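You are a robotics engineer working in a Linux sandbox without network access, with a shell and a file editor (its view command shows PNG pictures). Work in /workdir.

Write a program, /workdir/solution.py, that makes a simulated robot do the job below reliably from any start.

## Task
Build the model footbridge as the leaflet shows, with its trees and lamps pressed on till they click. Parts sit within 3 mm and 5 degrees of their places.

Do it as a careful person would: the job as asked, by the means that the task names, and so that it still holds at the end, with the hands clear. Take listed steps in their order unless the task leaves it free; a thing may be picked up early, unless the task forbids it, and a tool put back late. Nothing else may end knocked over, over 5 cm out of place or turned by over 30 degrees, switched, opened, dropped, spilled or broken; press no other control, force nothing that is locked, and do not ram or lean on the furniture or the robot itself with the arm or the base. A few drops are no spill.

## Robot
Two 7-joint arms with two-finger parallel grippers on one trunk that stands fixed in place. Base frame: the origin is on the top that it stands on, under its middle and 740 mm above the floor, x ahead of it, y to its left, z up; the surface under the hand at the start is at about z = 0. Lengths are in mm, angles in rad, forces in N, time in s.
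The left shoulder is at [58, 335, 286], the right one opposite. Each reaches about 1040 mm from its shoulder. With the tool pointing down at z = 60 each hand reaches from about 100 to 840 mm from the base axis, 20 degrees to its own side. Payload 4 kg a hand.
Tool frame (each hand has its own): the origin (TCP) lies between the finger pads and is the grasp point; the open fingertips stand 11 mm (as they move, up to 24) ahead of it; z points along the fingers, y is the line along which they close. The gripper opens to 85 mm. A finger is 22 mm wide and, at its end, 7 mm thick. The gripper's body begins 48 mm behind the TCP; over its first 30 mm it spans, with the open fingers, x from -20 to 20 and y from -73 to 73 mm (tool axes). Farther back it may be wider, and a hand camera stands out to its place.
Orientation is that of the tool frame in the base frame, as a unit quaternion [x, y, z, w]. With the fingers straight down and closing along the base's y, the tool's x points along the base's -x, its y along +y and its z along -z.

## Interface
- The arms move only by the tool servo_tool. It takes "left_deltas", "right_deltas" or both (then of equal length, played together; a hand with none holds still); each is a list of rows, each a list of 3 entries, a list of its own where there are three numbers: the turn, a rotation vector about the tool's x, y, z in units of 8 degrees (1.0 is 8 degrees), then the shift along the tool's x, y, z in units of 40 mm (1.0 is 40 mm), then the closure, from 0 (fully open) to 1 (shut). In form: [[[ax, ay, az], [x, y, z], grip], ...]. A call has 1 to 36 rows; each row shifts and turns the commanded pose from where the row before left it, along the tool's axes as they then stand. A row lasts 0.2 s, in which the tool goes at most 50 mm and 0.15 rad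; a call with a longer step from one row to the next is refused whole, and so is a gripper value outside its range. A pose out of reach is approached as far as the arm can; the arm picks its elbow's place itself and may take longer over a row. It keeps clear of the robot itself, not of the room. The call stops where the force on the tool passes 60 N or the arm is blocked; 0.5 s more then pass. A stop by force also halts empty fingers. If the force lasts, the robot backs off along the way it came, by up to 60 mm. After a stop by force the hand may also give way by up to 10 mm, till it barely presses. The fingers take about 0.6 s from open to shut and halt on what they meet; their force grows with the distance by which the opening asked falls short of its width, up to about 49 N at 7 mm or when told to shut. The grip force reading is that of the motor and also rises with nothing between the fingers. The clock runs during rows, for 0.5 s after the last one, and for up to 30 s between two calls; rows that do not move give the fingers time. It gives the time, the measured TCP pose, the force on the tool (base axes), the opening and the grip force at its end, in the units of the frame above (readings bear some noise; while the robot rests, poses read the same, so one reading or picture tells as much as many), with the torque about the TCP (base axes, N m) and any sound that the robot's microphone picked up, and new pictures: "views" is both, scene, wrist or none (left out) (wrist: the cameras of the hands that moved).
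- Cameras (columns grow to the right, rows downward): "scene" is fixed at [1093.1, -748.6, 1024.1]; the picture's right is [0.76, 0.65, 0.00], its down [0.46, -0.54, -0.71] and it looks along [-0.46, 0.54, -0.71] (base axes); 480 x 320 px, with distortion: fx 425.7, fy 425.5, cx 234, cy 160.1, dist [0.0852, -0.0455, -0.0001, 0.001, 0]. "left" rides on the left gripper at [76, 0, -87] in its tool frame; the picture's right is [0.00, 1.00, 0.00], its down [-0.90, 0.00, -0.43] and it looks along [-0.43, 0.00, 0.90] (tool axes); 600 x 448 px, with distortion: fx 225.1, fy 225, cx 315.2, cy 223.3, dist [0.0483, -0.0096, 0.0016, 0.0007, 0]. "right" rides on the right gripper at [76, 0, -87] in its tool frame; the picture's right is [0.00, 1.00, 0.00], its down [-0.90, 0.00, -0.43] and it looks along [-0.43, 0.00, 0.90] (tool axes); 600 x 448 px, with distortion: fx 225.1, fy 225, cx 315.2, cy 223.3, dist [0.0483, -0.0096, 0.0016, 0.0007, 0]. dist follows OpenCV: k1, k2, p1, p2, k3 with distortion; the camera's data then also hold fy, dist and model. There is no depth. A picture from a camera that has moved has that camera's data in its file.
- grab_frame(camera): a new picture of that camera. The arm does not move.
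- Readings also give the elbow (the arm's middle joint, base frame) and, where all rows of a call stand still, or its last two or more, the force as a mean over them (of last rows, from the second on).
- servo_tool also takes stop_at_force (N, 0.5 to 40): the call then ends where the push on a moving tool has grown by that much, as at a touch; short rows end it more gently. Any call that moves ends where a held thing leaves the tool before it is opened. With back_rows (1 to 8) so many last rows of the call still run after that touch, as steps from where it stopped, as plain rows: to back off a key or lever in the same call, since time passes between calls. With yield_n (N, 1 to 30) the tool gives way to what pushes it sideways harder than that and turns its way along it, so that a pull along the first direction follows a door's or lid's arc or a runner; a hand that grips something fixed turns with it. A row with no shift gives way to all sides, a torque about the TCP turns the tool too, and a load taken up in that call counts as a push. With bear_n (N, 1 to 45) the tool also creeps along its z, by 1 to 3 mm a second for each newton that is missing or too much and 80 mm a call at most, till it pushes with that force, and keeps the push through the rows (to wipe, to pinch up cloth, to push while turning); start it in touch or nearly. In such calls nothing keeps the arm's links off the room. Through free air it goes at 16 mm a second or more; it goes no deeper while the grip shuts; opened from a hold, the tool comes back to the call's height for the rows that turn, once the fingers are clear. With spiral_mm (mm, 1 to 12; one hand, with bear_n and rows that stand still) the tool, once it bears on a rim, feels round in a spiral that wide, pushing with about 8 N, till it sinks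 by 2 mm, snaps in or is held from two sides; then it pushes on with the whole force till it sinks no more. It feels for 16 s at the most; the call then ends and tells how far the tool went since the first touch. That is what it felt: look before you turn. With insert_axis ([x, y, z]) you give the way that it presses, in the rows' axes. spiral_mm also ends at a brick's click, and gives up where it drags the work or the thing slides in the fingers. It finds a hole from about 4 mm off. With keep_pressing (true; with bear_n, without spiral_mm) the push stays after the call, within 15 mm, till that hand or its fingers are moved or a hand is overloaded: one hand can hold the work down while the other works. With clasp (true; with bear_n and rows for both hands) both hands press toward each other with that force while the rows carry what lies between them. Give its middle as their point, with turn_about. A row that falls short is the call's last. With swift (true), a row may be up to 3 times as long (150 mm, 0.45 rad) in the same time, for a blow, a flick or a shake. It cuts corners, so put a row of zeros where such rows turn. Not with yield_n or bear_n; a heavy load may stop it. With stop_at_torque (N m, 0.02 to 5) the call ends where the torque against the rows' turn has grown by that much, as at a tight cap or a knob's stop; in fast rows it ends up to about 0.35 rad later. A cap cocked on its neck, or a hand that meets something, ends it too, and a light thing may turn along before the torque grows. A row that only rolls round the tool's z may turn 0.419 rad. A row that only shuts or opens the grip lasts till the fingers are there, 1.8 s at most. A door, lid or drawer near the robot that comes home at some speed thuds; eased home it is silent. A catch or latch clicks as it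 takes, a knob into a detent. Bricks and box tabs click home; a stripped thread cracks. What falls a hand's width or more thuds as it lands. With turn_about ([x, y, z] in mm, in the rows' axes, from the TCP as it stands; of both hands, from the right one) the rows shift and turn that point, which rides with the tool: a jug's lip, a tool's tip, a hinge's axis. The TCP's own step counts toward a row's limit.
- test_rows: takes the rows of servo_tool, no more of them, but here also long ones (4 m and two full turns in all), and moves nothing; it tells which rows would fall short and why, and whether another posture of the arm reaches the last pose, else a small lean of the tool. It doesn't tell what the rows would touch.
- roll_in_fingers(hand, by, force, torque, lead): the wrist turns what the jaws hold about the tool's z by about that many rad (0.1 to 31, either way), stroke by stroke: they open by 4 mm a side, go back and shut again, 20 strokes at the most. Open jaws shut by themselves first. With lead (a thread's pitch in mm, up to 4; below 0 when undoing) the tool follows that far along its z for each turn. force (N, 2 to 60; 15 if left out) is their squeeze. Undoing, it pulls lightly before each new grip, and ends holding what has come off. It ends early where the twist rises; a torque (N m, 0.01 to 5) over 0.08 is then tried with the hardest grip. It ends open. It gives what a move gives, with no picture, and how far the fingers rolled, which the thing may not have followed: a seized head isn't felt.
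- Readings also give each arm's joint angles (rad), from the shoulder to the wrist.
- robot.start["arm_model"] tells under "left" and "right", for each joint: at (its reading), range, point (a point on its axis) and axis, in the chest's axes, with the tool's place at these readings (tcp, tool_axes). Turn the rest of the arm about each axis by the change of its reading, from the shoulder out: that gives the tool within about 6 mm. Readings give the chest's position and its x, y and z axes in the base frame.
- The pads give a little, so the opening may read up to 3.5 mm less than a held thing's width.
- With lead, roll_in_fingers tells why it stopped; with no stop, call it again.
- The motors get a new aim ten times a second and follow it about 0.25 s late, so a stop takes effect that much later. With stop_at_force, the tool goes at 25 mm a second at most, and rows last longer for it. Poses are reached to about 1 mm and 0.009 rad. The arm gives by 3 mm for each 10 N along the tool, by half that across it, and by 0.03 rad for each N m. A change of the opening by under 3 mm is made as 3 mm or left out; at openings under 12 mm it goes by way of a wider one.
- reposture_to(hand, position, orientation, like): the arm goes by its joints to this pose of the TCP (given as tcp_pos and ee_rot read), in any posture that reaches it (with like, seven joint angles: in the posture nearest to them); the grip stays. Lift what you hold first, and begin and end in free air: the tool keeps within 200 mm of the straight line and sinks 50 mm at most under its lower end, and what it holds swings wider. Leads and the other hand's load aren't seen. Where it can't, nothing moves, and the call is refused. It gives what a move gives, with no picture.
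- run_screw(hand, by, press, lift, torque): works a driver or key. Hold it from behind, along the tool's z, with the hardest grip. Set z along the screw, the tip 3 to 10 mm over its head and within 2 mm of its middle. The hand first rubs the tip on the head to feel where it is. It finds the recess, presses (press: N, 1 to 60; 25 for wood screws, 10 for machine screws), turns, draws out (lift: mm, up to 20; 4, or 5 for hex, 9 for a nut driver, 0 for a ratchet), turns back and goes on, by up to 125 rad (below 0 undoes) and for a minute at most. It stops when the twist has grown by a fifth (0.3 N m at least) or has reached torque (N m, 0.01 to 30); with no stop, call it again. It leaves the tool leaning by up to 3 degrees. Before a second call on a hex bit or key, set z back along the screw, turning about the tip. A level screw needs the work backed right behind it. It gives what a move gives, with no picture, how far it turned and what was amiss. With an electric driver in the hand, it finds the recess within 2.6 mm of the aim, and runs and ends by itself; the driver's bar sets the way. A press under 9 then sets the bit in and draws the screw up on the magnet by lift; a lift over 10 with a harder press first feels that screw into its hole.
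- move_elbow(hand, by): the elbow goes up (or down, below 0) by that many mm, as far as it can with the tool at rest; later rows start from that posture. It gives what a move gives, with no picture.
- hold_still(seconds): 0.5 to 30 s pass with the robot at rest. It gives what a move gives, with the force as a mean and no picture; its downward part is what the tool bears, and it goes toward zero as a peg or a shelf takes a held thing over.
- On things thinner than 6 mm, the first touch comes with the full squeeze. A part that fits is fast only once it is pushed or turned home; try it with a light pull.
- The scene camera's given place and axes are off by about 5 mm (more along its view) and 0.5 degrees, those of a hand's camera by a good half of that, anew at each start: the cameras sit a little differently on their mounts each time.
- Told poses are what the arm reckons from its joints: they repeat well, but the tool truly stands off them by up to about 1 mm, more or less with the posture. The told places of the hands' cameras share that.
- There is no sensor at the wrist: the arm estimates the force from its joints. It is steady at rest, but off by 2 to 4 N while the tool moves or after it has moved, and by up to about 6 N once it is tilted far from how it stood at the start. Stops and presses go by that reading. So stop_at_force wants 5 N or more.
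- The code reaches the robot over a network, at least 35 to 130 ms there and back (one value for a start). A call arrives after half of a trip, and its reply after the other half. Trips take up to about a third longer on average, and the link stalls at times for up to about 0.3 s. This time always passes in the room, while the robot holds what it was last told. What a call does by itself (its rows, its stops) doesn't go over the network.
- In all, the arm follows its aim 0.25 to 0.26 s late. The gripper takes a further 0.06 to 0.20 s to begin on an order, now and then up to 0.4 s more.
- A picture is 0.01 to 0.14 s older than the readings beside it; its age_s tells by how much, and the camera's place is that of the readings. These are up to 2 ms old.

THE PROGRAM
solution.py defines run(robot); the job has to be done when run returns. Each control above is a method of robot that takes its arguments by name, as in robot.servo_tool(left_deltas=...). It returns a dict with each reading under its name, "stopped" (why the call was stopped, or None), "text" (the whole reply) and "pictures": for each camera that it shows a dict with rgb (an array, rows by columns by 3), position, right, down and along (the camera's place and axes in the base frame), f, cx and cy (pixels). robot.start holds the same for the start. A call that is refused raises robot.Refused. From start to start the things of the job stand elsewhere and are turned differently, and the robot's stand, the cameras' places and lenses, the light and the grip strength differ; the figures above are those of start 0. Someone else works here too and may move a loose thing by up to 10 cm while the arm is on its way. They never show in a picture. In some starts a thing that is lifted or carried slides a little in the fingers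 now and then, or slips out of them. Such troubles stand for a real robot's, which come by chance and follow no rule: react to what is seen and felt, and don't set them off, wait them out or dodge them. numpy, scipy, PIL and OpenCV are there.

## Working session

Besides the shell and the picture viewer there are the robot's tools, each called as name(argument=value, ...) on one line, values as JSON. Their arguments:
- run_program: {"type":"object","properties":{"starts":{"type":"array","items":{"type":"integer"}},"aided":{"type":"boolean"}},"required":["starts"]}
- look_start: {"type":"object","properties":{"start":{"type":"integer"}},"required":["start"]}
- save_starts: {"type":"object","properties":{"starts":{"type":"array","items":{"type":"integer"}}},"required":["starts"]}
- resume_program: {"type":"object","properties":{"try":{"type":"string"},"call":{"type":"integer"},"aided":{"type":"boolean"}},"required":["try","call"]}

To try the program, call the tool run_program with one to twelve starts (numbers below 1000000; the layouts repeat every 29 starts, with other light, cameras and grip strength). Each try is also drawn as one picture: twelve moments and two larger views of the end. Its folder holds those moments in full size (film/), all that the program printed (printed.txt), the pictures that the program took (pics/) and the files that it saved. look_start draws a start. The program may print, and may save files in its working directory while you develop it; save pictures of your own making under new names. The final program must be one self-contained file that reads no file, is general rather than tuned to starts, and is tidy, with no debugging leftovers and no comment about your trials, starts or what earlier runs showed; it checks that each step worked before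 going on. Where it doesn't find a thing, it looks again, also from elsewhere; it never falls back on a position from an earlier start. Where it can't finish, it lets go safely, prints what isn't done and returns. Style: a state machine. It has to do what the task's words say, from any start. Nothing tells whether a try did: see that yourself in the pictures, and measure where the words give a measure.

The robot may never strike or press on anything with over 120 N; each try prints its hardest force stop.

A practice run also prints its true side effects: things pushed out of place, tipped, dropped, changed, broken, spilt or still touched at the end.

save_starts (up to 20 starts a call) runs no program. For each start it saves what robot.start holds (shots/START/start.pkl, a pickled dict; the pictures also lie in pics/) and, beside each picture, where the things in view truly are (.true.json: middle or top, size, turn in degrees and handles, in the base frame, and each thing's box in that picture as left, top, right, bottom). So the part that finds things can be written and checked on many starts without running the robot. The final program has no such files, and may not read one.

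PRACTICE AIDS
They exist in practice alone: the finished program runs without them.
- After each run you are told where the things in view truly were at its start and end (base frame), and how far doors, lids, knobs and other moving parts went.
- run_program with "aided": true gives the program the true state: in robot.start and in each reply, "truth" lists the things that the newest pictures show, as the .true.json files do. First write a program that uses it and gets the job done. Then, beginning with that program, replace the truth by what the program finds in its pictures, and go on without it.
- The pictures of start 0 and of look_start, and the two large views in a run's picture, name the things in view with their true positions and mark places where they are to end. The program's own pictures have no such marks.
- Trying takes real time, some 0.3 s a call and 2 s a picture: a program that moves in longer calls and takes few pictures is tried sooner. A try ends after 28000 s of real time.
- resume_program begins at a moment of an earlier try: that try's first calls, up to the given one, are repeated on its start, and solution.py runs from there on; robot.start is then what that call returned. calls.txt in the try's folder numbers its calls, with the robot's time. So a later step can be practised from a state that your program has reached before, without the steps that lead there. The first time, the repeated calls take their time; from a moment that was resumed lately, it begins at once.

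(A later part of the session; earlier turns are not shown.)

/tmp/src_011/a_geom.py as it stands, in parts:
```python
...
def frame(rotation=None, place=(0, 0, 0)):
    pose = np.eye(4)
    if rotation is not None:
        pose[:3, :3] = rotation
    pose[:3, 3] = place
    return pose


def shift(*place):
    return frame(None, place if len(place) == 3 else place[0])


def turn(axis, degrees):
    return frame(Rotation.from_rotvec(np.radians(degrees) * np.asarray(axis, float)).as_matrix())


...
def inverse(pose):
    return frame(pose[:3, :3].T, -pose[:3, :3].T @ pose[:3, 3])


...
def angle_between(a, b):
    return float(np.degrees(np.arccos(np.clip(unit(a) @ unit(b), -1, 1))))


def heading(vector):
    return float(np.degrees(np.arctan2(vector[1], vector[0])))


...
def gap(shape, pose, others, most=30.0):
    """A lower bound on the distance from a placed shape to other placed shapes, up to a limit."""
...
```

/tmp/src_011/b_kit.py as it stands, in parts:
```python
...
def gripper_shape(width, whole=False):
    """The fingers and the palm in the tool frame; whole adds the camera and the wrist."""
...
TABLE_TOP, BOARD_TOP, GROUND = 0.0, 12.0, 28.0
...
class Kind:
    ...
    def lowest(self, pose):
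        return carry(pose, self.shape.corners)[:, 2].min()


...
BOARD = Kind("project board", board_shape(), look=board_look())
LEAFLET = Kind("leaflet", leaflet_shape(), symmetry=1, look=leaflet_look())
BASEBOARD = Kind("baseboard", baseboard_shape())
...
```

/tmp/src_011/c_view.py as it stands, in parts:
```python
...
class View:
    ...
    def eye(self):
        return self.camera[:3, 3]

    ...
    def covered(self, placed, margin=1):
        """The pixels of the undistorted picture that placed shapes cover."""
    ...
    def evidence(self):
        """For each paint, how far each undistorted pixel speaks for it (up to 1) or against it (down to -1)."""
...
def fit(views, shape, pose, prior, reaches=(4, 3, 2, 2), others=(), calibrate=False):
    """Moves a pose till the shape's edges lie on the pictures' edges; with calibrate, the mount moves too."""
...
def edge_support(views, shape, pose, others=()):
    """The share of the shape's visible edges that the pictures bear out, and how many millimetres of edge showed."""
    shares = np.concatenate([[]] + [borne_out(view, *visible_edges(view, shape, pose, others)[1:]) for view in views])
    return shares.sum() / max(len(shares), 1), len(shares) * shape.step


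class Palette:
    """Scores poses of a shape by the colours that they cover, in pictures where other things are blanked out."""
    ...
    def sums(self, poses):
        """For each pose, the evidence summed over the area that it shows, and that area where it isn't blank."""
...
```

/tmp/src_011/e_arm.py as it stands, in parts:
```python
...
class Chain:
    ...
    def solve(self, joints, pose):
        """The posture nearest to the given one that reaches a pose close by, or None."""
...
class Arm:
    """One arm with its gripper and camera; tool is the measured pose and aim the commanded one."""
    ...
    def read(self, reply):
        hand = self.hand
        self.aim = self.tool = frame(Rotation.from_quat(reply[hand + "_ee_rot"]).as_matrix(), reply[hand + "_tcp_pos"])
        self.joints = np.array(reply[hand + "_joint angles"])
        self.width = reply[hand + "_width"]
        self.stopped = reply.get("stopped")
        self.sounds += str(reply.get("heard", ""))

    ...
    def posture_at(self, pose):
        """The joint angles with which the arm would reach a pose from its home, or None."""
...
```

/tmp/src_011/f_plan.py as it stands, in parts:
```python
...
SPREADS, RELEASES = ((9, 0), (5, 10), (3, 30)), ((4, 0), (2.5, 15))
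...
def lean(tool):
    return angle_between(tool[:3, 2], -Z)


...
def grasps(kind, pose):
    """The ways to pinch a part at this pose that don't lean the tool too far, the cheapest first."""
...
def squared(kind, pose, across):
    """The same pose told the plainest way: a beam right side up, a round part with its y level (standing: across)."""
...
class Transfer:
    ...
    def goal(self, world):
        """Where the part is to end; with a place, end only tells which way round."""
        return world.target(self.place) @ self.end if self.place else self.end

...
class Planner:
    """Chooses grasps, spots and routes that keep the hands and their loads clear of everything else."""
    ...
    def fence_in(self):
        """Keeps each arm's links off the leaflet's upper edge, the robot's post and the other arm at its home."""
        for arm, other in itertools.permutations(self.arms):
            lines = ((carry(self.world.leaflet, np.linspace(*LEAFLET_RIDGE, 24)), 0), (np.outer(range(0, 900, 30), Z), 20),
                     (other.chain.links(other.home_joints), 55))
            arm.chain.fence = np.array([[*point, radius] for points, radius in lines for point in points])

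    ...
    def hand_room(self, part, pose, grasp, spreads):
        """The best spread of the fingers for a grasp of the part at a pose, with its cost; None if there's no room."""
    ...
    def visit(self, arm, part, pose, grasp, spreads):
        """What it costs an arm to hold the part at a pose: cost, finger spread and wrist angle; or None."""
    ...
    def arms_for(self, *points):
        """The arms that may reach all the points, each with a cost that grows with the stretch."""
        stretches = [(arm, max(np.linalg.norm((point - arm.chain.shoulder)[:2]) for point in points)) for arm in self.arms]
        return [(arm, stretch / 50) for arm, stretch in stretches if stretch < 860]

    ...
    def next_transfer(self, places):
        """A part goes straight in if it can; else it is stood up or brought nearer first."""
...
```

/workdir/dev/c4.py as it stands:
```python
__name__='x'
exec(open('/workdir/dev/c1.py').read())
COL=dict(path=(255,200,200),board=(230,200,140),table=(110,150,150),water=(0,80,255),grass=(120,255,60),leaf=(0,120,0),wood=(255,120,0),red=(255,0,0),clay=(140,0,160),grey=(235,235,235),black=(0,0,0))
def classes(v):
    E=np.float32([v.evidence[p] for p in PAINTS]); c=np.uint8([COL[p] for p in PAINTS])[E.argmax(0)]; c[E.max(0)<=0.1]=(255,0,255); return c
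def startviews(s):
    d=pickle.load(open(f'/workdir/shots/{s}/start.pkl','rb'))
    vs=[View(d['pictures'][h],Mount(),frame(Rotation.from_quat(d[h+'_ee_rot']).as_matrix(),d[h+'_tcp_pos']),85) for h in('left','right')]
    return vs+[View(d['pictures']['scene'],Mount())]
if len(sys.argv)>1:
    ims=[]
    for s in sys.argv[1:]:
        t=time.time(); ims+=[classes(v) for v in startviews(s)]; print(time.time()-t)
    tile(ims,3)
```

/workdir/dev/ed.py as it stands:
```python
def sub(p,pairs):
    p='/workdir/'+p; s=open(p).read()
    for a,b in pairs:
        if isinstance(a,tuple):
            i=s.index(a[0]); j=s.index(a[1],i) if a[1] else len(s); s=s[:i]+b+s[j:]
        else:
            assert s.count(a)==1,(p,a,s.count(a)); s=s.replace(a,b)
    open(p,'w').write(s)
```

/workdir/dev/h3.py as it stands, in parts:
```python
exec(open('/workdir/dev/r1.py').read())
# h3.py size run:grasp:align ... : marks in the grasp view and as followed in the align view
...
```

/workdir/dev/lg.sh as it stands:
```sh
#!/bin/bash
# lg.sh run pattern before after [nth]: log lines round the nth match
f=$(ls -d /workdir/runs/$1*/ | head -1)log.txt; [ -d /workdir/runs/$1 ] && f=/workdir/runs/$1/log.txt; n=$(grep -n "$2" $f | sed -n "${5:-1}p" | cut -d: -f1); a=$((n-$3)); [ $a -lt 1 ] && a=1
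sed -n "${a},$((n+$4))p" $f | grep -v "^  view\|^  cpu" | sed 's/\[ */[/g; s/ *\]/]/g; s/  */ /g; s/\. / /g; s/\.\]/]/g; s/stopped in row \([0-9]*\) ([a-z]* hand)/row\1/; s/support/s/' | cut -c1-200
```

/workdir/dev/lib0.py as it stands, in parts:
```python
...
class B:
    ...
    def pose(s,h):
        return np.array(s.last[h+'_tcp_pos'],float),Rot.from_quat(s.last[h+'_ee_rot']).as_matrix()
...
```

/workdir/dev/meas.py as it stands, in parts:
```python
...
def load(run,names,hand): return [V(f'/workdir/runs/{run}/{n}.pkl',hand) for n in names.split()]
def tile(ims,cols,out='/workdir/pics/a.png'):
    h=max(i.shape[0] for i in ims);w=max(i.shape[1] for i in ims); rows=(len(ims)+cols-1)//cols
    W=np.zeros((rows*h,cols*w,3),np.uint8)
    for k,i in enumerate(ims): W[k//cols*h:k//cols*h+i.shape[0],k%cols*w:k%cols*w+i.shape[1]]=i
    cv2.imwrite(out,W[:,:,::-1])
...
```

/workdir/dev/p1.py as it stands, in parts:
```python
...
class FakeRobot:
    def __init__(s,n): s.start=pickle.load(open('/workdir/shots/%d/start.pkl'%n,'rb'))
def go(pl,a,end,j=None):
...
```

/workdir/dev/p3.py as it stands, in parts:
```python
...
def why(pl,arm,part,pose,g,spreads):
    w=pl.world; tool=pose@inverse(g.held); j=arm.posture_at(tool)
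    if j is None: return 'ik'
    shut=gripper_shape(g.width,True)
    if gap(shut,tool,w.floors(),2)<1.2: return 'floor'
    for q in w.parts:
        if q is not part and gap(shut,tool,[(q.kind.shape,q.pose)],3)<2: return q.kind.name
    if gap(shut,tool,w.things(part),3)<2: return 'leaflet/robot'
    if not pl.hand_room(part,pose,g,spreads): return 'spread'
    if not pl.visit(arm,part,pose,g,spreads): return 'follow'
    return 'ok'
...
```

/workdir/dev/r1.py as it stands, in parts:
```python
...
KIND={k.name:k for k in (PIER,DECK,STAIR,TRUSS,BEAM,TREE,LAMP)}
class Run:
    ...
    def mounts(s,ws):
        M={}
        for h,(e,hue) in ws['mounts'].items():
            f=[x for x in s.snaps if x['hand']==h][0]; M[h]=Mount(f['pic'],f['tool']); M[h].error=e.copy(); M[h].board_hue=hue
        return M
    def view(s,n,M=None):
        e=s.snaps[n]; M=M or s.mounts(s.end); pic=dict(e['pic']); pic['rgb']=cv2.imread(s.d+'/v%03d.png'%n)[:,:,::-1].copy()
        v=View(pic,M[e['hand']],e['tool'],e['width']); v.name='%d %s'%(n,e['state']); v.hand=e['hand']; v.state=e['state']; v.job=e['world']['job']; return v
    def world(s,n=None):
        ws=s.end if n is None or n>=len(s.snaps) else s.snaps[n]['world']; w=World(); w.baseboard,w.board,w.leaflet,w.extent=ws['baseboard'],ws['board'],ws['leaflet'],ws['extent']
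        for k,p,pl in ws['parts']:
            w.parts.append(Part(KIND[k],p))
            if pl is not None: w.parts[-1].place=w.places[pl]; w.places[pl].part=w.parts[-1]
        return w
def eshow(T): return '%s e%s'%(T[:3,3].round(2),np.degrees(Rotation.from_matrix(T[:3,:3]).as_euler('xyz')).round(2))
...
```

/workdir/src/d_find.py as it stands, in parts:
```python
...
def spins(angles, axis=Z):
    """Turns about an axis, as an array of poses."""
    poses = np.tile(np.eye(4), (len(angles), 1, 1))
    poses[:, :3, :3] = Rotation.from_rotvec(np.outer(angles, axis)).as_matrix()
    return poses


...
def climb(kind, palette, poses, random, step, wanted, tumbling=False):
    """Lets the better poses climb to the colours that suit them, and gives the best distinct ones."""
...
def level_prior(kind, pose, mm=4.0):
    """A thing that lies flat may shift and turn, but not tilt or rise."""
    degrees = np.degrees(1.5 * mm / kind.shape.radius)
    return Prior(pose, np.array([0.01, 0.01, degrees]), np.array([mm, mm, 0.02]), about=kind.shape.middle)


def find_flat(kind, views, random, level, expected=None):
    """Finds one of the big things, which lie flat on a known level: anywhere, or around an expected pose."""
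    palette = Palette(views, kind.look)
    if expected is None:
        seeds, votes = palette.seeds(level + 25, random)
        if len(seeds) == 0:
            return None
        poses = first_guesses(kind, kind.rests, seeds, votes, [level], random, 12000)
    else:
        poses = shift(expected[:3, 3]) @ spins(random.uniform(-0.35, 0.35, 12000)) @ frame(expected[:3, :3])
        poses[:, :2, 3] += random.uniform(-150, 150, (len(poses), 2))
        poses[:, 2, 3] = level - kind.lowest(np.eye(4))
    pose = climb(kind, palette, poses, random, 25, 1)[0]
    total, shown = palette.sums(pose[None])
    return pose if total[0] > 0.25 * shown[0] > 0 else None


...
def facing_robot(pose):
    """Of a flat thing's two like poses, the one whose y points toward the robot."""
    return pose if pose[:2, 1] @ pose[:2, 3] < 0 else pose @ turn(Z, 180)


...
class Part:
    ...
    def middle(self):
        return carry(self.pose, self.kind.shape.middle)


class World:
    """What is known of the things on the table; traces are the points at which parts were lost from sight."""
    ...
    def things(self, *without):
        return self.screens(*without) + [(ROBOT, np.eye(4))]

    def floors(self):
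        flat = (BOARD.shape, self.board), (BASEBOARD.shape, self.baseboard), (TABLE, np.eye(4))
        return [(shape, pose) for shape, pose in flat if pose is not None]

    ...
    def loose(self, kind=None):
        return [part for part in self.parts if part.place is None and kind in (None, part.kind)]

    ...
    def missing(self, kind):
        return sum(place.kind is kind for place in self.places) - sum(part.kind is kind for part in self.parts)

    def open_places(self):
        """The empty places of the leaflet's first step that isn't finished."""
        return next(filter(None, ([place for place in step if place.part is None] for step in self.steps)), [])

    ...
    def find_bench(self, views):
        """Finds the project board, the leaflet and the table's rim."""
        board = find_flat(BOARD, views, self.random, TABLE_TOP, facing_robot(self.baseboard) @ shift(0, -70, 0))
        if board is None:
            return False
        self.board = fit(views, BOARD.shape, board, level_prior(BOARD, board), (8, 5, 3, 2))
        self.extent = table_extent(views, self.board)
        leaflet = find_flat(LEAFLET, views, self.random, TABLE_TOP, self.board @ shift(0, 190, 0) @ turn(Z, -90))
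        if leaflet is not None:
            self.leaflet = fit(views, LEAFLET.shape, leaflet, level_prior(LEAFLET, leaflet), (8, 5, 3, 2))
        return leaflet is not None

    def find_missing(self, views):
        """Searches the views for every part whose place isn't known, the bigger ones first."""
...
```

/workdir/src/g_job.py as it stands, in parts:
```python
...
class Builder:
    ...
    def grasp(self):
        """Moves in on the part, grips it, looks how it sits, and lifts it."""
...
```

```bash
cd /workdir && head -50 runs/012_start4/log.txt | cut -c1-170 | grep -v "^  t"; cat dev/s4.py dev/s3.py dev/s5.py; cat > dev/v1.py <<'EOF'
exec(open('/workdir/dev/r1.py').read())
r=Run(A2[0]); size=int(A2[1]); ims=[]
for n in map(int,A2[2:]):
    im=cv2.resize(r.view(n).rgb,(size,size*448//600),interpolation=cv2.INTER_AREA); cv2.putText(im,str(n),(3,14),0,0.5,(255,0,255),1); ims.append(im)
tile(ims,1800//size)
EOF
python3 dev/v1.py 012_start4 300 $(seq 2 19)
```

```text
LOCATE
  view 0 right
  view 1 left
SURVEY
  view 2 right
  view 3 right
  view 4 right
  view 5 right
  view 6 right
  view 7 right
  view 8 right
  view 9 right
  view 10 right
  calibrate True 9 [-0.65  1.03 -2.3 ] r[ 0.2  -0.15 -0.03] [410.8 -18.8  28. ] e[-0.   0.  90.1]
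  view 11 left
  view 12 left
  view 13 left
  view 14 left
  view 15 left
  view 16 left
  view 17 left
  view 18 left
  view 19 left
  calibrate True 9 [-0.34  2.38 -1.27] r[-0.09 -0.34  0.01] [411.3 -20.   28. ] e[-0. -0. 90.]
  SETBACK the bench wasn't made out
  cpu 6 s
SURVEY
import sys; A2=sys.argv[1:]; sys.argv=sys.argv[:1]
exec(open('/workdir/dev/s1.py').read())
KIND={k.name:k for k in NAME.values()}
def world_of(d):
    vs,M=survey(d); w=World(); w.baseboard,w.board,w.leaflet,w.extent,parts=pickle.load(open(d+'/world.pkl','rb'))
    for h in('right','left'): w.calibrate([v for v in vs if v.hand==h])
    w.parts=[Part(KIND[n],p) for n,p in parts]
    return w,vs
import sys; A2=sys.argv[1:]; sys.argv=sys.argv[:1]
exec(open('/workdir/dev/s1.py').read())
def world_of(d):
    vs,M=survey(d); w=World(); w.baseboard=find_flat(BASEBOARD,vs,w.random,14)
    for h in('right','left'): w.calibrate([v for v in vs if v.hand==h])
    w.find_bench(vs); return w,vs
for d in A2:
    s=int(d.split('start')[1]); T=truths(s); t0=time.time(); w,vs=world_of(d); w.find_missing(vs[2:])
    line='%2d %.0fs bd%s lf%s%d '%(s,time.time()-t0,w.board[:2,3].round().astype(int),(w.leaflet@shift(-96,0,0))[:2,3].round().astype(int),round(heading(w.leaflet[:3,0])))
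    for n,k in NAME.items():
        line+='|'+n[:3]
        for p in w.loose(k):
            t=truth_near(T,n,p.middle); e=np.linalg.norm(p.middle-t['centre']); te=abs(angle_between(p.pose[:3,2],Z)-t['tilt'])
            if n=='beam': te=min(te,abs(180-te))
            line+=' %.2f'%p.seen.support+(' BAD(%.0f,%.0f,c%.2f)'%(e,te,p.seen.colour) if e>3 or te>3 else '')
        line+=' MISS'*w.missing(k)
    print(line); pickle.dump((w.baseboard,w.board,w.leaflet,w.extent,[(p.kind.name,p.pose) for p in w.parts]),open(d+'/world.pkl','wb'))
exec(open('/workdir/dev/s4.py').read())
# re-find one kind with the rest of the world as saved
n=A2[0]; k=NAME[n]
for d in A2[1:]:
    s=int(d.split('start')[1]); T=truths(s); w,vs=world_of(d); t0=time.time()
    w.parts=[p for p in w.parts if p.kind is not k]; w.find_missing(vs[2:])
    line='%2d %.0fs'%(s,time.time()-t0)
    for p in w.loose(k):
        t=truth_near(T,n,p.middle); e=np.linalg.norm(p.middle-t['centre']); te=abs(angle_between(p.pose[:3,2],Z)-t['tilt'])
        if n=='beam': te=min(te,abs(180-te-2*t['tilt']))
        line+=' %.2f/c%.2f'%(p.seen.support,p.seen.colour)+(' BAD(%.0f,%.0f)'%(e,te) if e>3 or te>3 else '')
    print(line+' MISS'*w.missing(k))
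    pickle.dump((w.baseboard,w.board,w.leaflet,w.extent,[(p.kind.name,p.pose) for p in w.parts]),open(d+'/world.pkl','wb'))
```

View /workdir/pics/a.png

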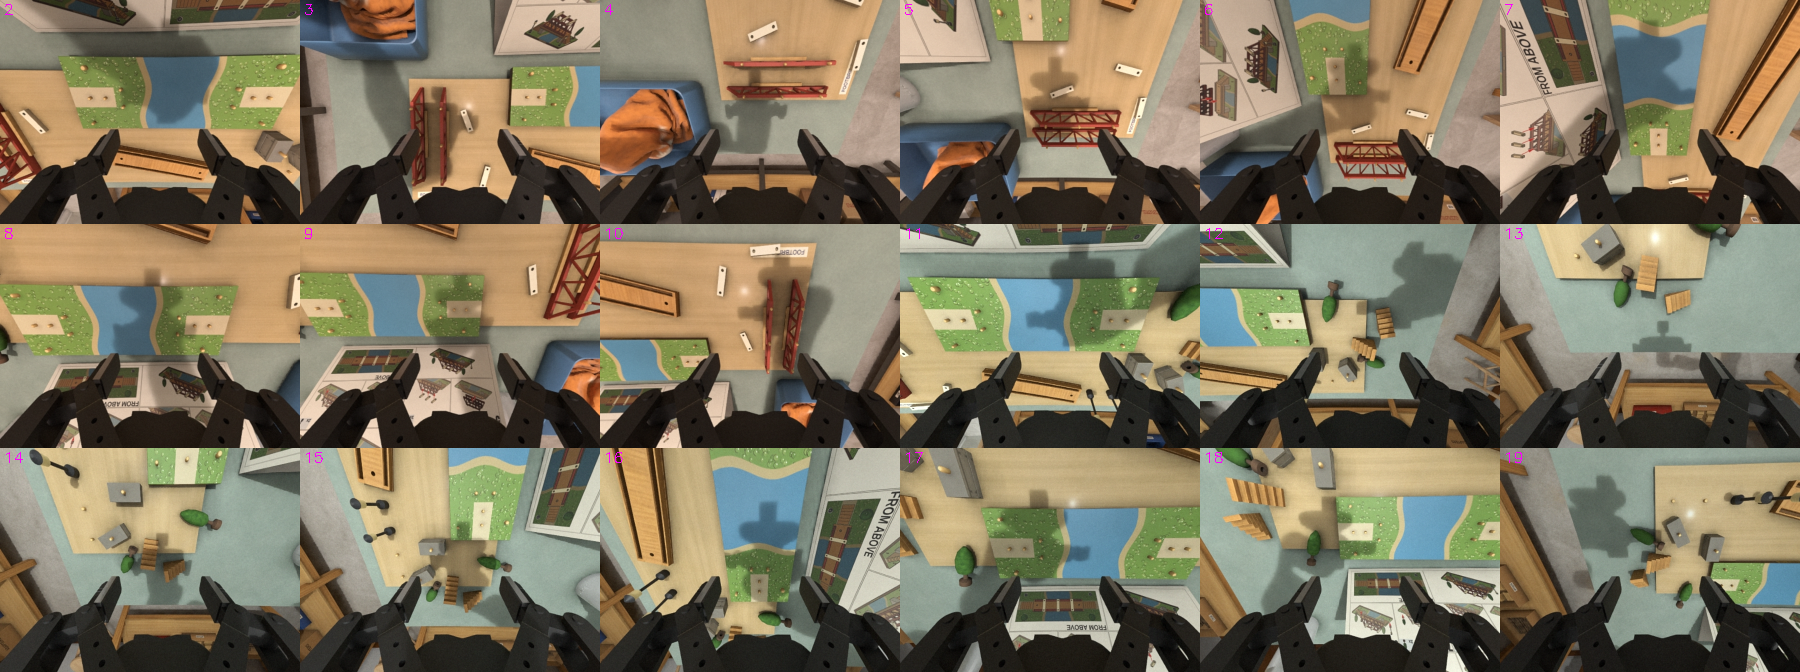

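```bash
cd /workdir && cat dev/s1.py | head -50; cat > /tmp/t.py <<'EOF'
exec(open('/workdir/dev/r1.py').read())
r=Run('012_start4'); M=r.mounts(r.snaps[20]['world']); vs=[r.view(n,M) for n in range(2,20)]; w=r.world(20)
print('board',w.board is not None and eshow(w.board),'leaflet',w.leaflet)
for kind,exp in ((BOARD,facing_robot(w.baseboard) @ shift(0, -70, 0)),(LEAFLET,None)):
    if exp is None: exp=w.board @ shift(0, 190, 0) @ turn(Z, -90)
    pal=Palette(vs,kind.look); random=w.random
    poses = shift(exp[:3, 3]) @ spins(random.uniform(-0.35, 0.35, 12000)) @ frame(exp[:3, :3])
    poses[:, :2, 3] += random.uniform(-150, 150, (len(poses), 2)); poses[:, 2, 3] = 0 - kind.lowest(np.eye(4))
    P=climb(kind, pal, poses, random, 25, 3)
    for p in P: print(kind.name,eshow(p),pal.sums(p[None]),edge_support(vs,kind.shape,fit(vs,kind.shape,p,level_prior(kind,p),(8,5,3,2))))
    if kind is BOARD: w.board=P[0]
print({h:m.board_hue for h,m in M.items()})
EOF
python3 /tmp/t.py
```

```text
import sys; ARGS=sys.argv[1:]; sys.argv=sys.argv[:1]
exec(open('/workdir/dev/c4.py').read())
def survey(d):
    M={}; vs=[]
    for i,e in enumerate(pickle.load(open(d+'/survey.pkl','rb'))):
        if e['hand'] not in M: M[e['hand']]=Mount(e['pic'],e['tool'])
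        v=View(e['pic'],M[e['hand']],e['tool'],e['width']); v.hand=e['hand']; v.name='%s%d'%(v.hand[0],i); vs.append(v)
    return vs,M
NAME={'pier':PIER,'deck':DECK,'stair':STAIR,'truss':TRUSS,'beam':BEAM,'tree':TREE,'lamp':LAMP}
def truth_near(T,name,p):
    c=[t for t in T if name in t['name'].replace('street','')]; t=min(c,key=lambda t:np.linalg.norm(np.array(t['centre'])-p)); return t
if __name__=='x' and ARGS:
  for d in ARGS:
    s=int(d.split('start')[1]); T=truths(s); vs,M=survey(d); rng=np.random.default_rng(0); t0=time.time()
    B=find_flat(BASEBOARD,vs,rng,14)
    for h in('right','left'):
        own=[v for v in vs if v.hand==h]
        res=[]
        for tw in BASEBOARD.twins if h=='right' else [np.eye(4)]:
            M[h].error=np.eye(4)
            P=fit(own,BASEBOARD.shape,B@tw,level_prior(BASEBOARD,B@tw),(10,6,4,3,2,2),calibrate=True); res.append((edge_support(own,BASEBOARD.shape,P)[0],P,M[h].error))
        sup,B,M[h].error=max(res,key=lambda r:r[0])
    U=B if B[:2,1]@B[:2,3]<0 else B@turn(Z,180)
    BD=find_flat(BOARD,vs,rng,0,U@shift(0,-70,0)); BD=fit(vs,BOARD.shape,BD,level_prior(BOARD,BD),(8,5,3,2))
    LF=find_flat(LEAFLET,vs,rng,0,BD@shift(0,190,0)@turn(Z,-90)); LF=fit(vs,LEAFLET.shape,LF,level_prior(LEAFLET,LF),(8,5,3,2))
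    ext=table_extent(vs,BD); print('==',s,'board',BD[:2,3].round(),round(heading(BD[:3,0])),'leaflet',(LF@shift(-96,0,0))[:2,3].round(),round(heading(LF[:3,0])),np.round(ext),'%.1fs'%(time.time()-t0))
    known=[(LEAFLET.shape,LF)]; vs=vs[2:]
    blanks=[v.outside(BD@shift(0,0,-12),*ext)|v.covered(known) for v in vs]
    for name,n in (('deck',1),('truss',2),('pier',2),('stair',2),('tree',2),('beam',3),('lamp',2)):
        k=NAME[name]
        line=name
        for i in range(n+1):
            R=find_part(k,vs,rng,[0,12,12,12],known,blanks)
            if not R: line+=' none'; continue
            R.sort(key=lambda r:-np.sqrt(max(r[1],0))*r[3]**2); P=R[0][0]; m=carry(P,k.shape.middle); t=truth_near(T,name,m); r=R[0]
            e=np.linalg.norm(m-t['centre']); te=abs(angle_between(P[:3,2],Z)-t['tilt'])
            line+=' | %s%.2f %.2f s%.2f'%('X ' if i==n else '',r[1],r[1]/max(r[2],1e-9),r[3])+(' g%.0f'%r[5] if r[5]<-1 else '')+(' BAD %.0f %.0f'%(e,te) if i<n and (e>2.5 or te>2.5) else '')
            if i<n: known.append((k.shape,P)); blanks=[b|v.covered(known[-1:],2) for b,v in zip(blanks,vs)]
        print(line,flush=True)
    print('%.0fs'%(time.time()-t0))
    A=[v for v in vs]
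    tile([overlay(v,known[1:],450,box=(300,224,300)) for v in vs][:16],4)
board False leaflet None
project board [472.69 -52.05  12.03] e[ -0.01  -0.   100.36] (array([0.39]), array([2.47])) (np.float64(0.11682440876382137), 16782.0)
project board [427.72  54.34  12.03] e[ -0.01  -0.   106.94] (array([0.38]), array([2.48])) (np.float64(0.09913833126553678), 16446.0)
project board [393.31  35.58  12.03] e[ -0.01  -0.   113.4 ] (array([0.36]), array([2.43])) (np.float64(0.09112606075842851), 15984.0)
leaflet [299.91 -49.84   0.03] e[ 0.   -0.01 -0.17] (array([1.99]), array([3.27])) (np.float64(0.4548680535469128), 5688.0)
{'right': array([ 0.23, -0.34], dtype=float32), 'left': array([ 0.1 , -0.28], dtype=float32)}
```

```bash
cd /workdir && cat > dev/v2.py <<'EOF'
exec(open('/workdir/dev/r1.py').read())
COL=dict(board=(230,200,120),table=(120,200,200),water=(0,0,255),grass=(0,255,0),path=(255,255,200),leaf=(0,110,0),wood=(255,120,0),red=(255,0,0),clay=(120,60,60),grey=(128,128,128),white=(255,255,255),black=(255,0,255))
def labels(v):
    E=np.array([v.evidence[p] for p in COL],float); im=np.array(list(COL.values()),np.uint8)[E.argmax(0)]; im[E.max(0)<0.3]=0; return im
if A2:
  r=Run(A2[0]); size=int(A2[1]); ims=[]; M=r.mounts(r.end)
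  for m in M.values(): m.board_hue=np.array([0.12,-0.3])
  for n in map(int,A2[2:]):
    v=r.view(n,M); im=cv2.resize(labels(v),(size,size*448//600),interpolation=cv2.INTER_AREA); cv2.putText(im,'%d %s'%(n,np.round(v.mount.board_hue,2)),(3,size*448//600-6),0,0.5,(255,0,255),1); ims.append(im)
  tile(ims,1800//size)
EOF
python3 dev/v2.py 012_start4 300 $(seq 2 19)
```

```text
(no output)
```

View /workdir/pics/a.png

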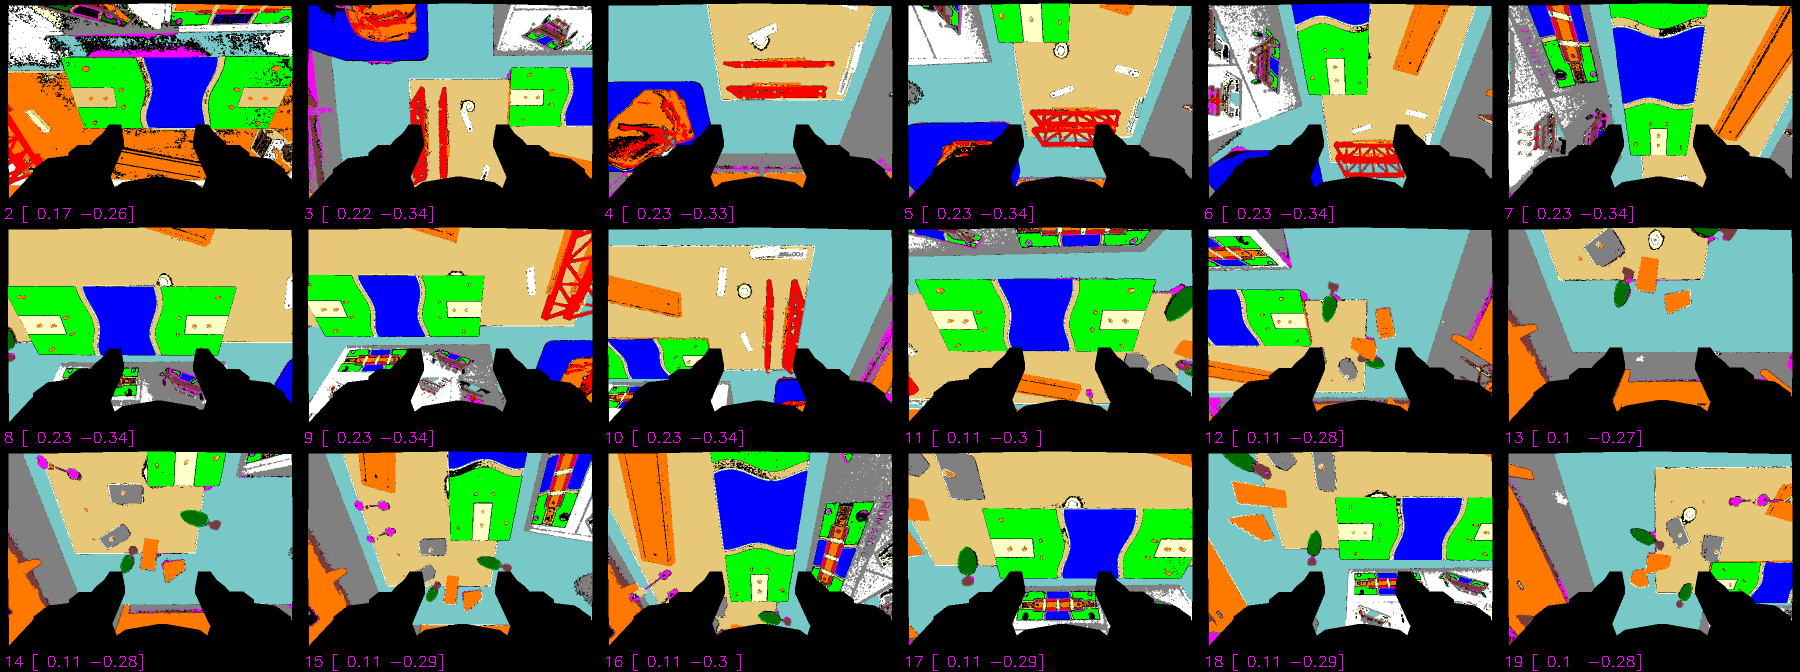

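```bash
cd /workdir && cat > /tmp/e.py <<'EOF'
exec(open('/workdir/dev/ed.py').read())
sub('src/d_find.py',[
("def find_flat(kind, views, random, level, expected=None):","def find_flat(kind, views, random, level, expected=None, blanks=None):"),
("    palette = Palette(views, kind.look)\n","    palette = Palette(views, kind.look, blanks)\n"),
("""        board = find_flat(BOARD, views, self.random, TABLE_TOP, facing_robot(self.baseboard) @ shift(0, -70, 0))
""","""        hiding = [(BASEBOARD.shape, self.baseboard)]
        blanks = [view.covered(hiding, 2) for view in views]
        board = find_flat(BOARD, views, self.random, TABLE_TOP, facing_robot(self.baseboard) @ shift(0, -70, 0), blanks)
"""),
("level_prior(BOARD, board), (8, 5, 3, 2))","level_prior(BOARD, board), (8, 5, 3, 2), hiding)"),
("self.board @ shift(0, 190, 0) @ turn(Z, -90))","self.board @ shift(0, 190, 0) @ turn(Z, -90), blanks)"),
])
EOF
python3 /tmp/e.py; cat > dev/s6.py <<'EOF'
exec(open('/workdir/dev/r1.py').read())
import json
# s6.py mode runs... : the first survey again, offline (mode b: bench only)
def truths(s):
    T={}
    for f in glob.glob('/workdir/shots/%d/pics/*.true.json'%(s%29 if s%29!=14 else 43)):
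        J=json.load(open(f)); J=J if isinstance(J,list) else [x for v in J.values() if isinstance(v,list) for x in v]
        for t in J:
            if isinstance(t,dict) and 'centre' in t: T[t['name'],tuple(np.round(t['centre'],-1))]=t
    return list(T.values())
def first_survey(r):
    ns=list(itertools.takewhile(lambda n:r.snaps[n]['state'] in('survey','locate') and n<20,range(len(r.snaps))))
    ws=r.snaps[ns[-1]+1]['world']; M=r.mounts(r.end)
    for h in M: M[h].error=ws['mounts'][h][0]; M[h].board_hue=np.array([0.12,-0.3])
    vs=[r.view(n,M) for n in ns]; [v.colours for v in vs]; w=World(); w.baseboard=ws['baseboard']; return w,vs[2:]
if A2:
  for name in A2[1:]:
    r=Run(name); w,vs=first_survey(r); t0=time.time(); ok=w.find_bench(vs); line=name
    bl=[v.covered([(BASEBOARD.shape,w.baseboard)],2) for v in vs]
    for k,p in((BOARD,w.board),(LEAFLET,w.leaflet)):
        if p is None: line+=' NONE'; continue
        t,s=Palette(vs,k.look,bl).sums(p[None]); line+=' | %s %.0f c%.2f e%.2f'%(p[:2,3].round(),heading(p[:3,0]),t[0]/s[0],edge_support(vs,k.shape,p,[(BASEBOARD.shape,w.baseboard)])[0])
    line+=' %s'%np.round(w.extent)
    if A2[0]!='b':
        w.find_missing(vs)
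        for k in KIND.values(): line+='\n   '+k.name+''.join(' %s t%.0f s%.2f c%.2f'%(p.middle.round(),angle_between(p.pose[:3,2],Z),p.seen.support,p.seen.colour) for p in w.loose(k))+' MISS'*w.missing(k)
    print(line,'%.0fs'%(time.time()-t0),flush=True)
EOF
python3 dev/s6.py b $(ls runs | grep 012_) > /tmp/a.txt & python3 dev/s6.py b $(ls runs | grep "011_\|010_") > /tmp/b.txt; wait; cat /tmp/a.txt /tmp/b.txt
```

```text
012_start20 | [525. -69.] 90 c0.59 e0.63 | [310. -56.] -4 c0.51 e0.42 [-588.  590. -201.  462.] 9s
012_start22 | [525. -69.] 90 c0.54 e0.51 | [301. -35.] 2 c0.47 e0.43 [-589.  590. -200.  445.] 8s
012_start23 | [525. -70.] 90 c0.62 e0.66 | [297.  11.] 7 c0.50 e0.48 [-588.  590. -200.  455.] 8s
012_start24 | [ 524. -120.] 90 c0.50 e0.59 | [310. -17.] -1 c0.45 e0.48 [-590.  590. -199.  462.] 8s
012_start26 | [527. -64.] 91 c0.60 e0.65 | [312. -68.] -7 c0.45 e0.46 [-596.  587. -202.  463.] 8s
012_start4 | [524. -70.] 90 c0.45 e0.56 | [297. -51.] 1 c0.51 e0.45 [-587.  590. -197.  480.] 7s
012_start5 | [516. -68.] 89 c0.62 e0.70 | [289. -42.] -6 c0.47 e0.54 [-591.  587. -212.  443.] 6s
012_start6 | [525. -70.] 90 c0.53 e0.60 | [293. -15.] 0 c0.50 e0.44 [-588.  589. -200.  459.] 6s
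012_start7 | [525. -70.] 90 c0.56 e0.64 | [287. -12.] -0 c0.50 e0.54 [-589.  589. -199.  465.] 6s
012_start9 | [526. -70.] 90 c0.56 e0.50 | [313. -43.] -5 c0.47 e0.42 [-591.  591. -200.  476.] 6s
010_start0 | [525. -70.] 90 c0.59 e0.70 | [332. -61.] -1 c0.42 e0.44 [-590.  589. -200.  473.] 9s
010_start11 | [421.  39.] 135 c0.49 e0.64 | [ 280. -154.] 51 c0.50 e0.59 [-590.  583. -201.  526.] 8s
010_start18 | [525. -70.] 90 c0.56 e0.61 | [306. -68.] 1 c0.52 e0.43 [-586.  590. -199.  471.] 8s
010_start2 | [525. -69.] 90 c0.54 e0.57 | [319.  20.] 1 c0.53 e0.36 [-587.  588. -200.  463.] 7s
010_start25 | [525. -70.] 90 c0.52 e0.59 | [327. -68.] -0 c0.49 e0.42 [-591.  588. -200.  478.] 8s
010_start3 | [525. -70.] 90 c0.53 e0.63 | [288. -39.] -9 c0.46 e0.49 [-591.  590. -201.  461.] 7s
011_start1 | [ 476. -120.] 90 c0.59 e0.68 | [267. -38.] 1 c0.49 e0.41 [-590.  590. -199.  442.] 6s
011_start10 | [525. -70.] 90 c0.53 e0.60 | [273. -53.] -2 c0.49 e0.55 [-589.  589. -200.  456.] 6s
011_start17 | [ 528. -165.] 90 c0.55 e0.59 | [ 323. -186.] 2 c0.55 e0.35 [-595.  584. -197.  446.] 7s
011_start2 | [525. -70.] 90 c0.53 e0.58 | [319.  19.] 1 c0.53 e0.39 [-590.  590. -199.  464.] 6s
011_start3 | [525. -69.] 90 c0.54 e0.63 | [288. -39.] -9 c0.46 e0.47 [-591.  590. -200.  457.] 4s
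011_start8 | [ 526. -120.] 90 c0.59 e0.67 | [296.   0.] 12 c0.49 e0.49 [-590.  590. -199.  485.] 4s
```

```bash
cd /workdir && grep "  part " runs/012_start20/log.txt | grep tree | uniq | head; dev/lg.sh 012_start20 "no tree" 8 25 | cut -c1-160
```

```text
  part tree [604.3 259.1  27.2] [-90.  -86.3 108.1] 0.70 c0.75
  part tree [651.9 356.4  15.2] [ 90.  -87.2 -83.5] 0.72 c0.68
  part tree [604.3 259.1  27.2] [ 180.   -90.  -161.9] 0.70 c0.75
  part tree [651.9 356.4  15.2] [ 180.   -90.  -173.5] 0.72 c0.68
  part tree [651.8 356.4  14.7] [ 90.  -75.8 -83.4] 0.70 c0.82
  part tree [651.6 356.3  14.9] [ 90.  -79.1 -83.4] 0.73 c0.82
  part tree [651.8 356.3  15.1] [ 90.  -84.3 -83.4] 0.70 c0.82
  part tree [651.7 356.3  15.2] [ 90.  -87.9 -83.4] 0.70 c0.83
  part tree [651.6 356.3  15.1] [ 90.  -82.9 -83.4] 0.70 c0.83
  part tree [651.6 356.5  15.1] [ 90.  -83.8 -83.4] 0.71 c0.84
 t739.3 l tcp[402.1 91.4 160.9] w38.4 g0 F[-2 -0 -0] 
 t740.8 l tcp[402.1 91.4 160.9] w60.4 g0 F[-2 -0 -0] 
CHECK
 baseboard [455.8 -69.5 27.7] e[0.1 -0 90] s 0.72 624
 refit tree [160.2 53.3 -0.3] e[-0.2 -0 0] s 0.78
CHOOSE
 FORGET tree [652 356 15]
 SETBACK no tree is to be had
SEARCH
 t748.4 l tcp[652.5 356.1 161.4] w85.2 g0 F[-2 -0 -0] 
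 t756.2 l tcp[652.9 355.8 162.4] w85.2 g0 F[-1 1 -2] 
 t757.2 l tcp[652.9 355.7 162.1] w85.2 g0 F[-1 1 -1] 
 t761.0 l tcp[653.2 356 162.1] w85.2 g0 F[-1 1 -1] 
 t764.9 l tcp[652.9 355.8 161.6] w85.2 g0 F[-0 2 -2] 
 part lamp [625.6 160.8 54] [-0 -0 90] 0.75 c0.21
 part lamp [625.5 105.9 54] [0 -0 90] 0.69 c0.13
 part tree [651.8 356.4 14.7] [90 -75.8 -83.4] 0.70 c0.82
CHOOSE
 FORGET tree [652 356 15]
 SETBACK no tree is to be had
SEARCH
 t773.6 l tcp[652.5 355.9 161.3] w85.2 g0 F[-2 0 -1] 
 t781.5 l tcp[652.6 355.7 161.4] w85.2 g0 F[-1 1 -1] 
 t782.4 l tcp[652.6 355.8 161.3] w85.2 g0 F[-1 2 -1] 
 t786.3 l tcp[652.8 355.7 161.6] w85.2 g0 F[-0 0 -1] 
```

```bash
cd /workdir && cat > dev/p4.py <<'EOF'
exec(open('/workdir/dev/r1.py').read())
import collections
class FakeRobot:
    def __init__(s,n): s.start=pickle.load(open('/workdir/shots/%d/start.pkl'%(n%29 if n%29!=14 else 43),'rb'))
def setup(name,n):
    r=Run(name); w=r.world(n); arms=[Arm(FakeRobot(int(name.split('start')[1])),h) for h in('right','left')]
    for a in arms: a.aim=a.tool=a.home; a.joints=a.chain.solve(a.home_joints,a.home)
    pl=Planner(w,arms); pl.fence_in(); return r,w,arms,pl
def why(pl,arm,part,pose,g,spreads):
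    w=pl.world; tool=pose@inverse(g.held); j=arm.posture_at(tool)
    if j is None: return 'ik'
    shut=gripper_shape(g.width,True)
    if gap(shut,tool,w.floors(),2)<1.2: return 'floor'
    for q in w.parts:
        if q is not part and gap(shut,tool,[(q.kind.shape,q.pose)],3)<2: return q.kind.name
    if gap(shut,tool,w.things(part),3)<2: return 'leaflet/robot'
    if not pl.hand_room(part,pose,g,spreads): return 'spread'
    if not pl.visit(arm,part,pose,g,spreads): return 'follow'
    return 'ok'
def report(pl,part):
    part.pose=squared(part.kind,part.pose,Y); print(part.kind.name,part.middle.round(),'axis',part.pose[:3,2].round(2))
    for arm,_ in pl.arms_for(part.middle):
        C=collections.defaultdict(collections.Counter)
        for g in grasps(part.kind,part.pose):
            C[(g.width,round(heading((inverse(g.held)[:3,2]@np.array([-Z,X+Y,Z]).T))))][why(pl,arm,part,part.pose,g,SPREADS)]+=1
        print('  ',arm.hand,' '.join('%s:%s'%(k,'OK' if c['ok'] else '/'.join(x for x in c if c[x])) for k,c in sorted(C.items())))
def tshow(j,w):
    if not j: return 'None'
    tool=j.part.pose@inverse(j.held); end=j.goal(w)@inverse(j.held)
    return '%s %s %s %s cost %.0f width %d open %.0f/%.0f lean %.0f/%.0f tcp %s'%(j.part.kind.name,j.part.middle.round(),j.arm.hand,'seat' if j.place else eshow(j.end),j.cost,j.grasp.width,j.opening,j.release,lean(tool),lean(end),inverse(j.held)[:3,3].round())
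if A2 and ':' in A2[0]:
  for a in A2:
    name,n=a.split(':'); r,w,arms,pl=setup(name,int(n)); places=w.open_places()
    for p in w.loose(places[0].kind): report(pl,p)
    t0=time.time(); print(tshow(pl.next_transfer(places),w),'%.0fs'%(time.time()-t0))
EOF
n=$(grep -n "no tree" runs/012_start20/log.txt | head -1 | cut -d: -f1); head -$n runs/012_start20/log.txt | grep "  view" | tail -1; python3 dev/p4.py 012_start20:$(head -$n runs/012_start20/log.txt | grep "  view" | tail -2 | head -1| awk '{print $2}')
```

```text
  view 95 left
tree [401.  91.  96.] axis [ 0. -0.  1.]
   right (30, -67):ik (30, -60):ik (30, -54):ik (30, -45):ik (30, -38):ik (30, -32):ik/deck/truss (30, -30):OK (30, -20):OK (30, -15):OK (30, -12):OK (30, -6):OK (30, 0):OK (30, 6):OK (30, 12):OK (30, 15):OK (30, 20):OK (30, 30):OK (30, 32):ik/truss/deck (30, 38):OK (30, 45):OK (30, 54):OK (30, 60):ik/deck/truss (30, 67):ik
   left (30, -67):OK (30, -60):OK (30, -54):OK (30, -45):OK (30, -38):OK (30, -32):ik (30, -30):OK (30, -20):OK (30, -15):OK (30, -12):OK (30, -6):OK (30, 0):OK (30, 6):OK (30, 12):OK (30, 15):OK (30, 20):OK (30, 30):OK (30, 32):ik (30, 38):OK (30, 45):OK (30, 54):OK (30, 60):ik/truss (30, 67):OK
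tree [652. 356.  15.] axis [-0.99 -0.11 -0.  ]
   left (30, -160):ik (30, -150):ik (30, -148):ik (30, -135):ik (30, -126):floor/ik (30, -120):ik (30, -113):ik (30, -105):floor (30, -101):ik/floor (30, -90):floor/ik/spread (30, -79):ik/floor (30, -75):floor (30, -67):floor/ik (30, -60):floor (30, -54):floor/ik (30, -45):floor (30, -32):floor/ik (30, -30):floor (30, -20):ik (30, 54):floor (30, 90):floor (30, 126):ik
tree [401.  91.  96.] left seat cost 6 width 30 open 48/38 lean 0/0 tcp [ 0.  0. 68.] 0s
```

```bash
cd /workdir && dev/lg.sh 012_start23 "truss slipped" 14 75 | cut -c1-170 | grep -v "part lamp\|part tree\|part cross"; grep -n "truss slipped" -A16 runs/012_start23/log.txt | grep view
```

```text
 settle: change 0.4 0.1 s 0.72 704
GRASP
 t337.3 r tcp[505.1 -379 140] w24.0 g0 F[-1 -0 -0] 
 t340.4 r tcp[504.5 -379 91.4] w24.0 g0 F[1 -1 0] 
 t341.4 r tcp[505.2 -378.9 91.8] w10.0 g0 F[-1 -1 0] 
 t342.8 r tcp[505.2 -378.8 91.8] w5.6 g35 F[-1 -1 -0] 
 hold: from planned [-0.32 0.53 0.25] r[0.2 0.08 -0.03] s 0.77
 t344.4 r tcp[504.7 -378.8 113.2] w5.6 g34 F[-1 -0 -1] 
CARRY
 t345.8 r tcp[491 -321.8 184.9] w0.0 g29 F[-1 -1 0] row5: the held thing left the tool 
 NO DRIVE right [433 -69.8 172.7] e[179.9 0.2 -90.1] [0.52 0.47 0.71 1.77 -0.35 1.02 -2.53] {}
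 t347.3 r tcp[491 -321.6 184.9] w14.0 g0 F[-1 -0 0] 
 FORGET truss [491 -321 148]
 SETBACK the truss slipped out
SEARCH
 t350.6 r tcp[542.5 -320 152.8] w84.8 g0 F[-1 -1 -0] 
 t358.6 r tcp[493.8 -321.2 161.9] w84.8 g0 F[-0 -0 0] 
 t360.1 r tcp[491.6 -321.4 162.2] w84.8 g0 F[0 -1 1] 
 t364.0 r tcp[491.9 -321.3 161.7] w84.8 g0 F[-1 -0 0] 
 t367.9 r tcp[491.7 -321.1 162.3] w84.8 g0 F[-2 -2 0] 
 part truss [505.2 -434.3 54.7] [-0 -0 -179.9] 0.63 c0.88
CHOOSE
 plan truss [505 -434 55] right place 5 cost 8 width 6 open 24/14 lean 0/0 cam 0/90 tcp in part [0 0 79.44]
APPROACH
 t378.3 r tcp[505.4 -434.3 140.3] w60.0 g0 F[-1 -2 -0] 
 settle: change 0.4 0.0 s 0.74 692
GRASP
 t379.6 r tcp[505.4 -434.3 140.2] w24.0 g0 F[-1 -2 -0] 
 t382.6 r tcp[505.8 -435.7 103.4] w24.0 g0 F[-1 -1 0] row12: touch 
 t384.4 r tcp[505.7 -434 140.9] w24.0 g0 F[-1 0 1] 
 FORGET truss [505 -435 55]
 SETBACK the truss was not free to be taken
SEARCH
 t391.4 r tcp[505.8 -434.8 162.8] w85.2 g0 F[-2 -0 0] 
 t395.4 r tcp[505.3 -434.1 162.4] w85.2 g0 F[-2 -1 -0] 
 t399.2 r tcp[505.2 -434.5 162.6] w85.2 g0 F[-0 -1 -0] 
 t403.1 r tcp[505.2 -434.3 162.2] w85.2 g0 F[-1 -1 1] 
CHOOSE
 SETBACK no truss is to be had
RESURVEY
 t417.6 r tcp[463.7 -114.4 149.6] w85.2 g0 F[-0 -1 0] 
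 t418.4 r tcp[463.8 -114.5 149.8] w85.2 g0 F[-0 -1 0] 
 t421.4 r tcp[432.8 -419.5 202.7] w85.2 g0 F[-0 -1 1] 
 t425.7 r tcp[487.1 -482.8 203.3] w85.2 g0 F[-2 -1 0] 
 t428.0 r tcp[498.3 -362.7 203] w85.2 g0 F[1 -1 0] 
 t430.3 r tcp[504 -268.4 202.7] w85.2 g0 F[-1 -2 0] 
 t432.9 r tcp[475.2 -121.7 147.9] w85.2 g0 F[-1 -0 1] 
 t437.6 r tcp[442 -124.1 147.8] w85.2 g0 F[1 0 -1] 
 t440.1 r tcp[426.2 -235.3 202.5] w85.2 g0 F[-0 1 -0] 
 t442.7 r tcp[565.4 -409 202.4] w85.2 g0 F[0 -1 -0] 
 t445.6 r tcp[405.1 -514.3 329.2] w85.2 g0 F[0 0 1] 
 t451.2 l tcp[443.8 -21.7 149] w85.2 g0 F[0 2 1] 
 t454.3 l tcp[430.2 250.3 204.3] w84.8 g0 F[1 0 -2] 
294-  view 49 right
297-  view 50 right
299-  view 51 right
301-  view 52 right
```

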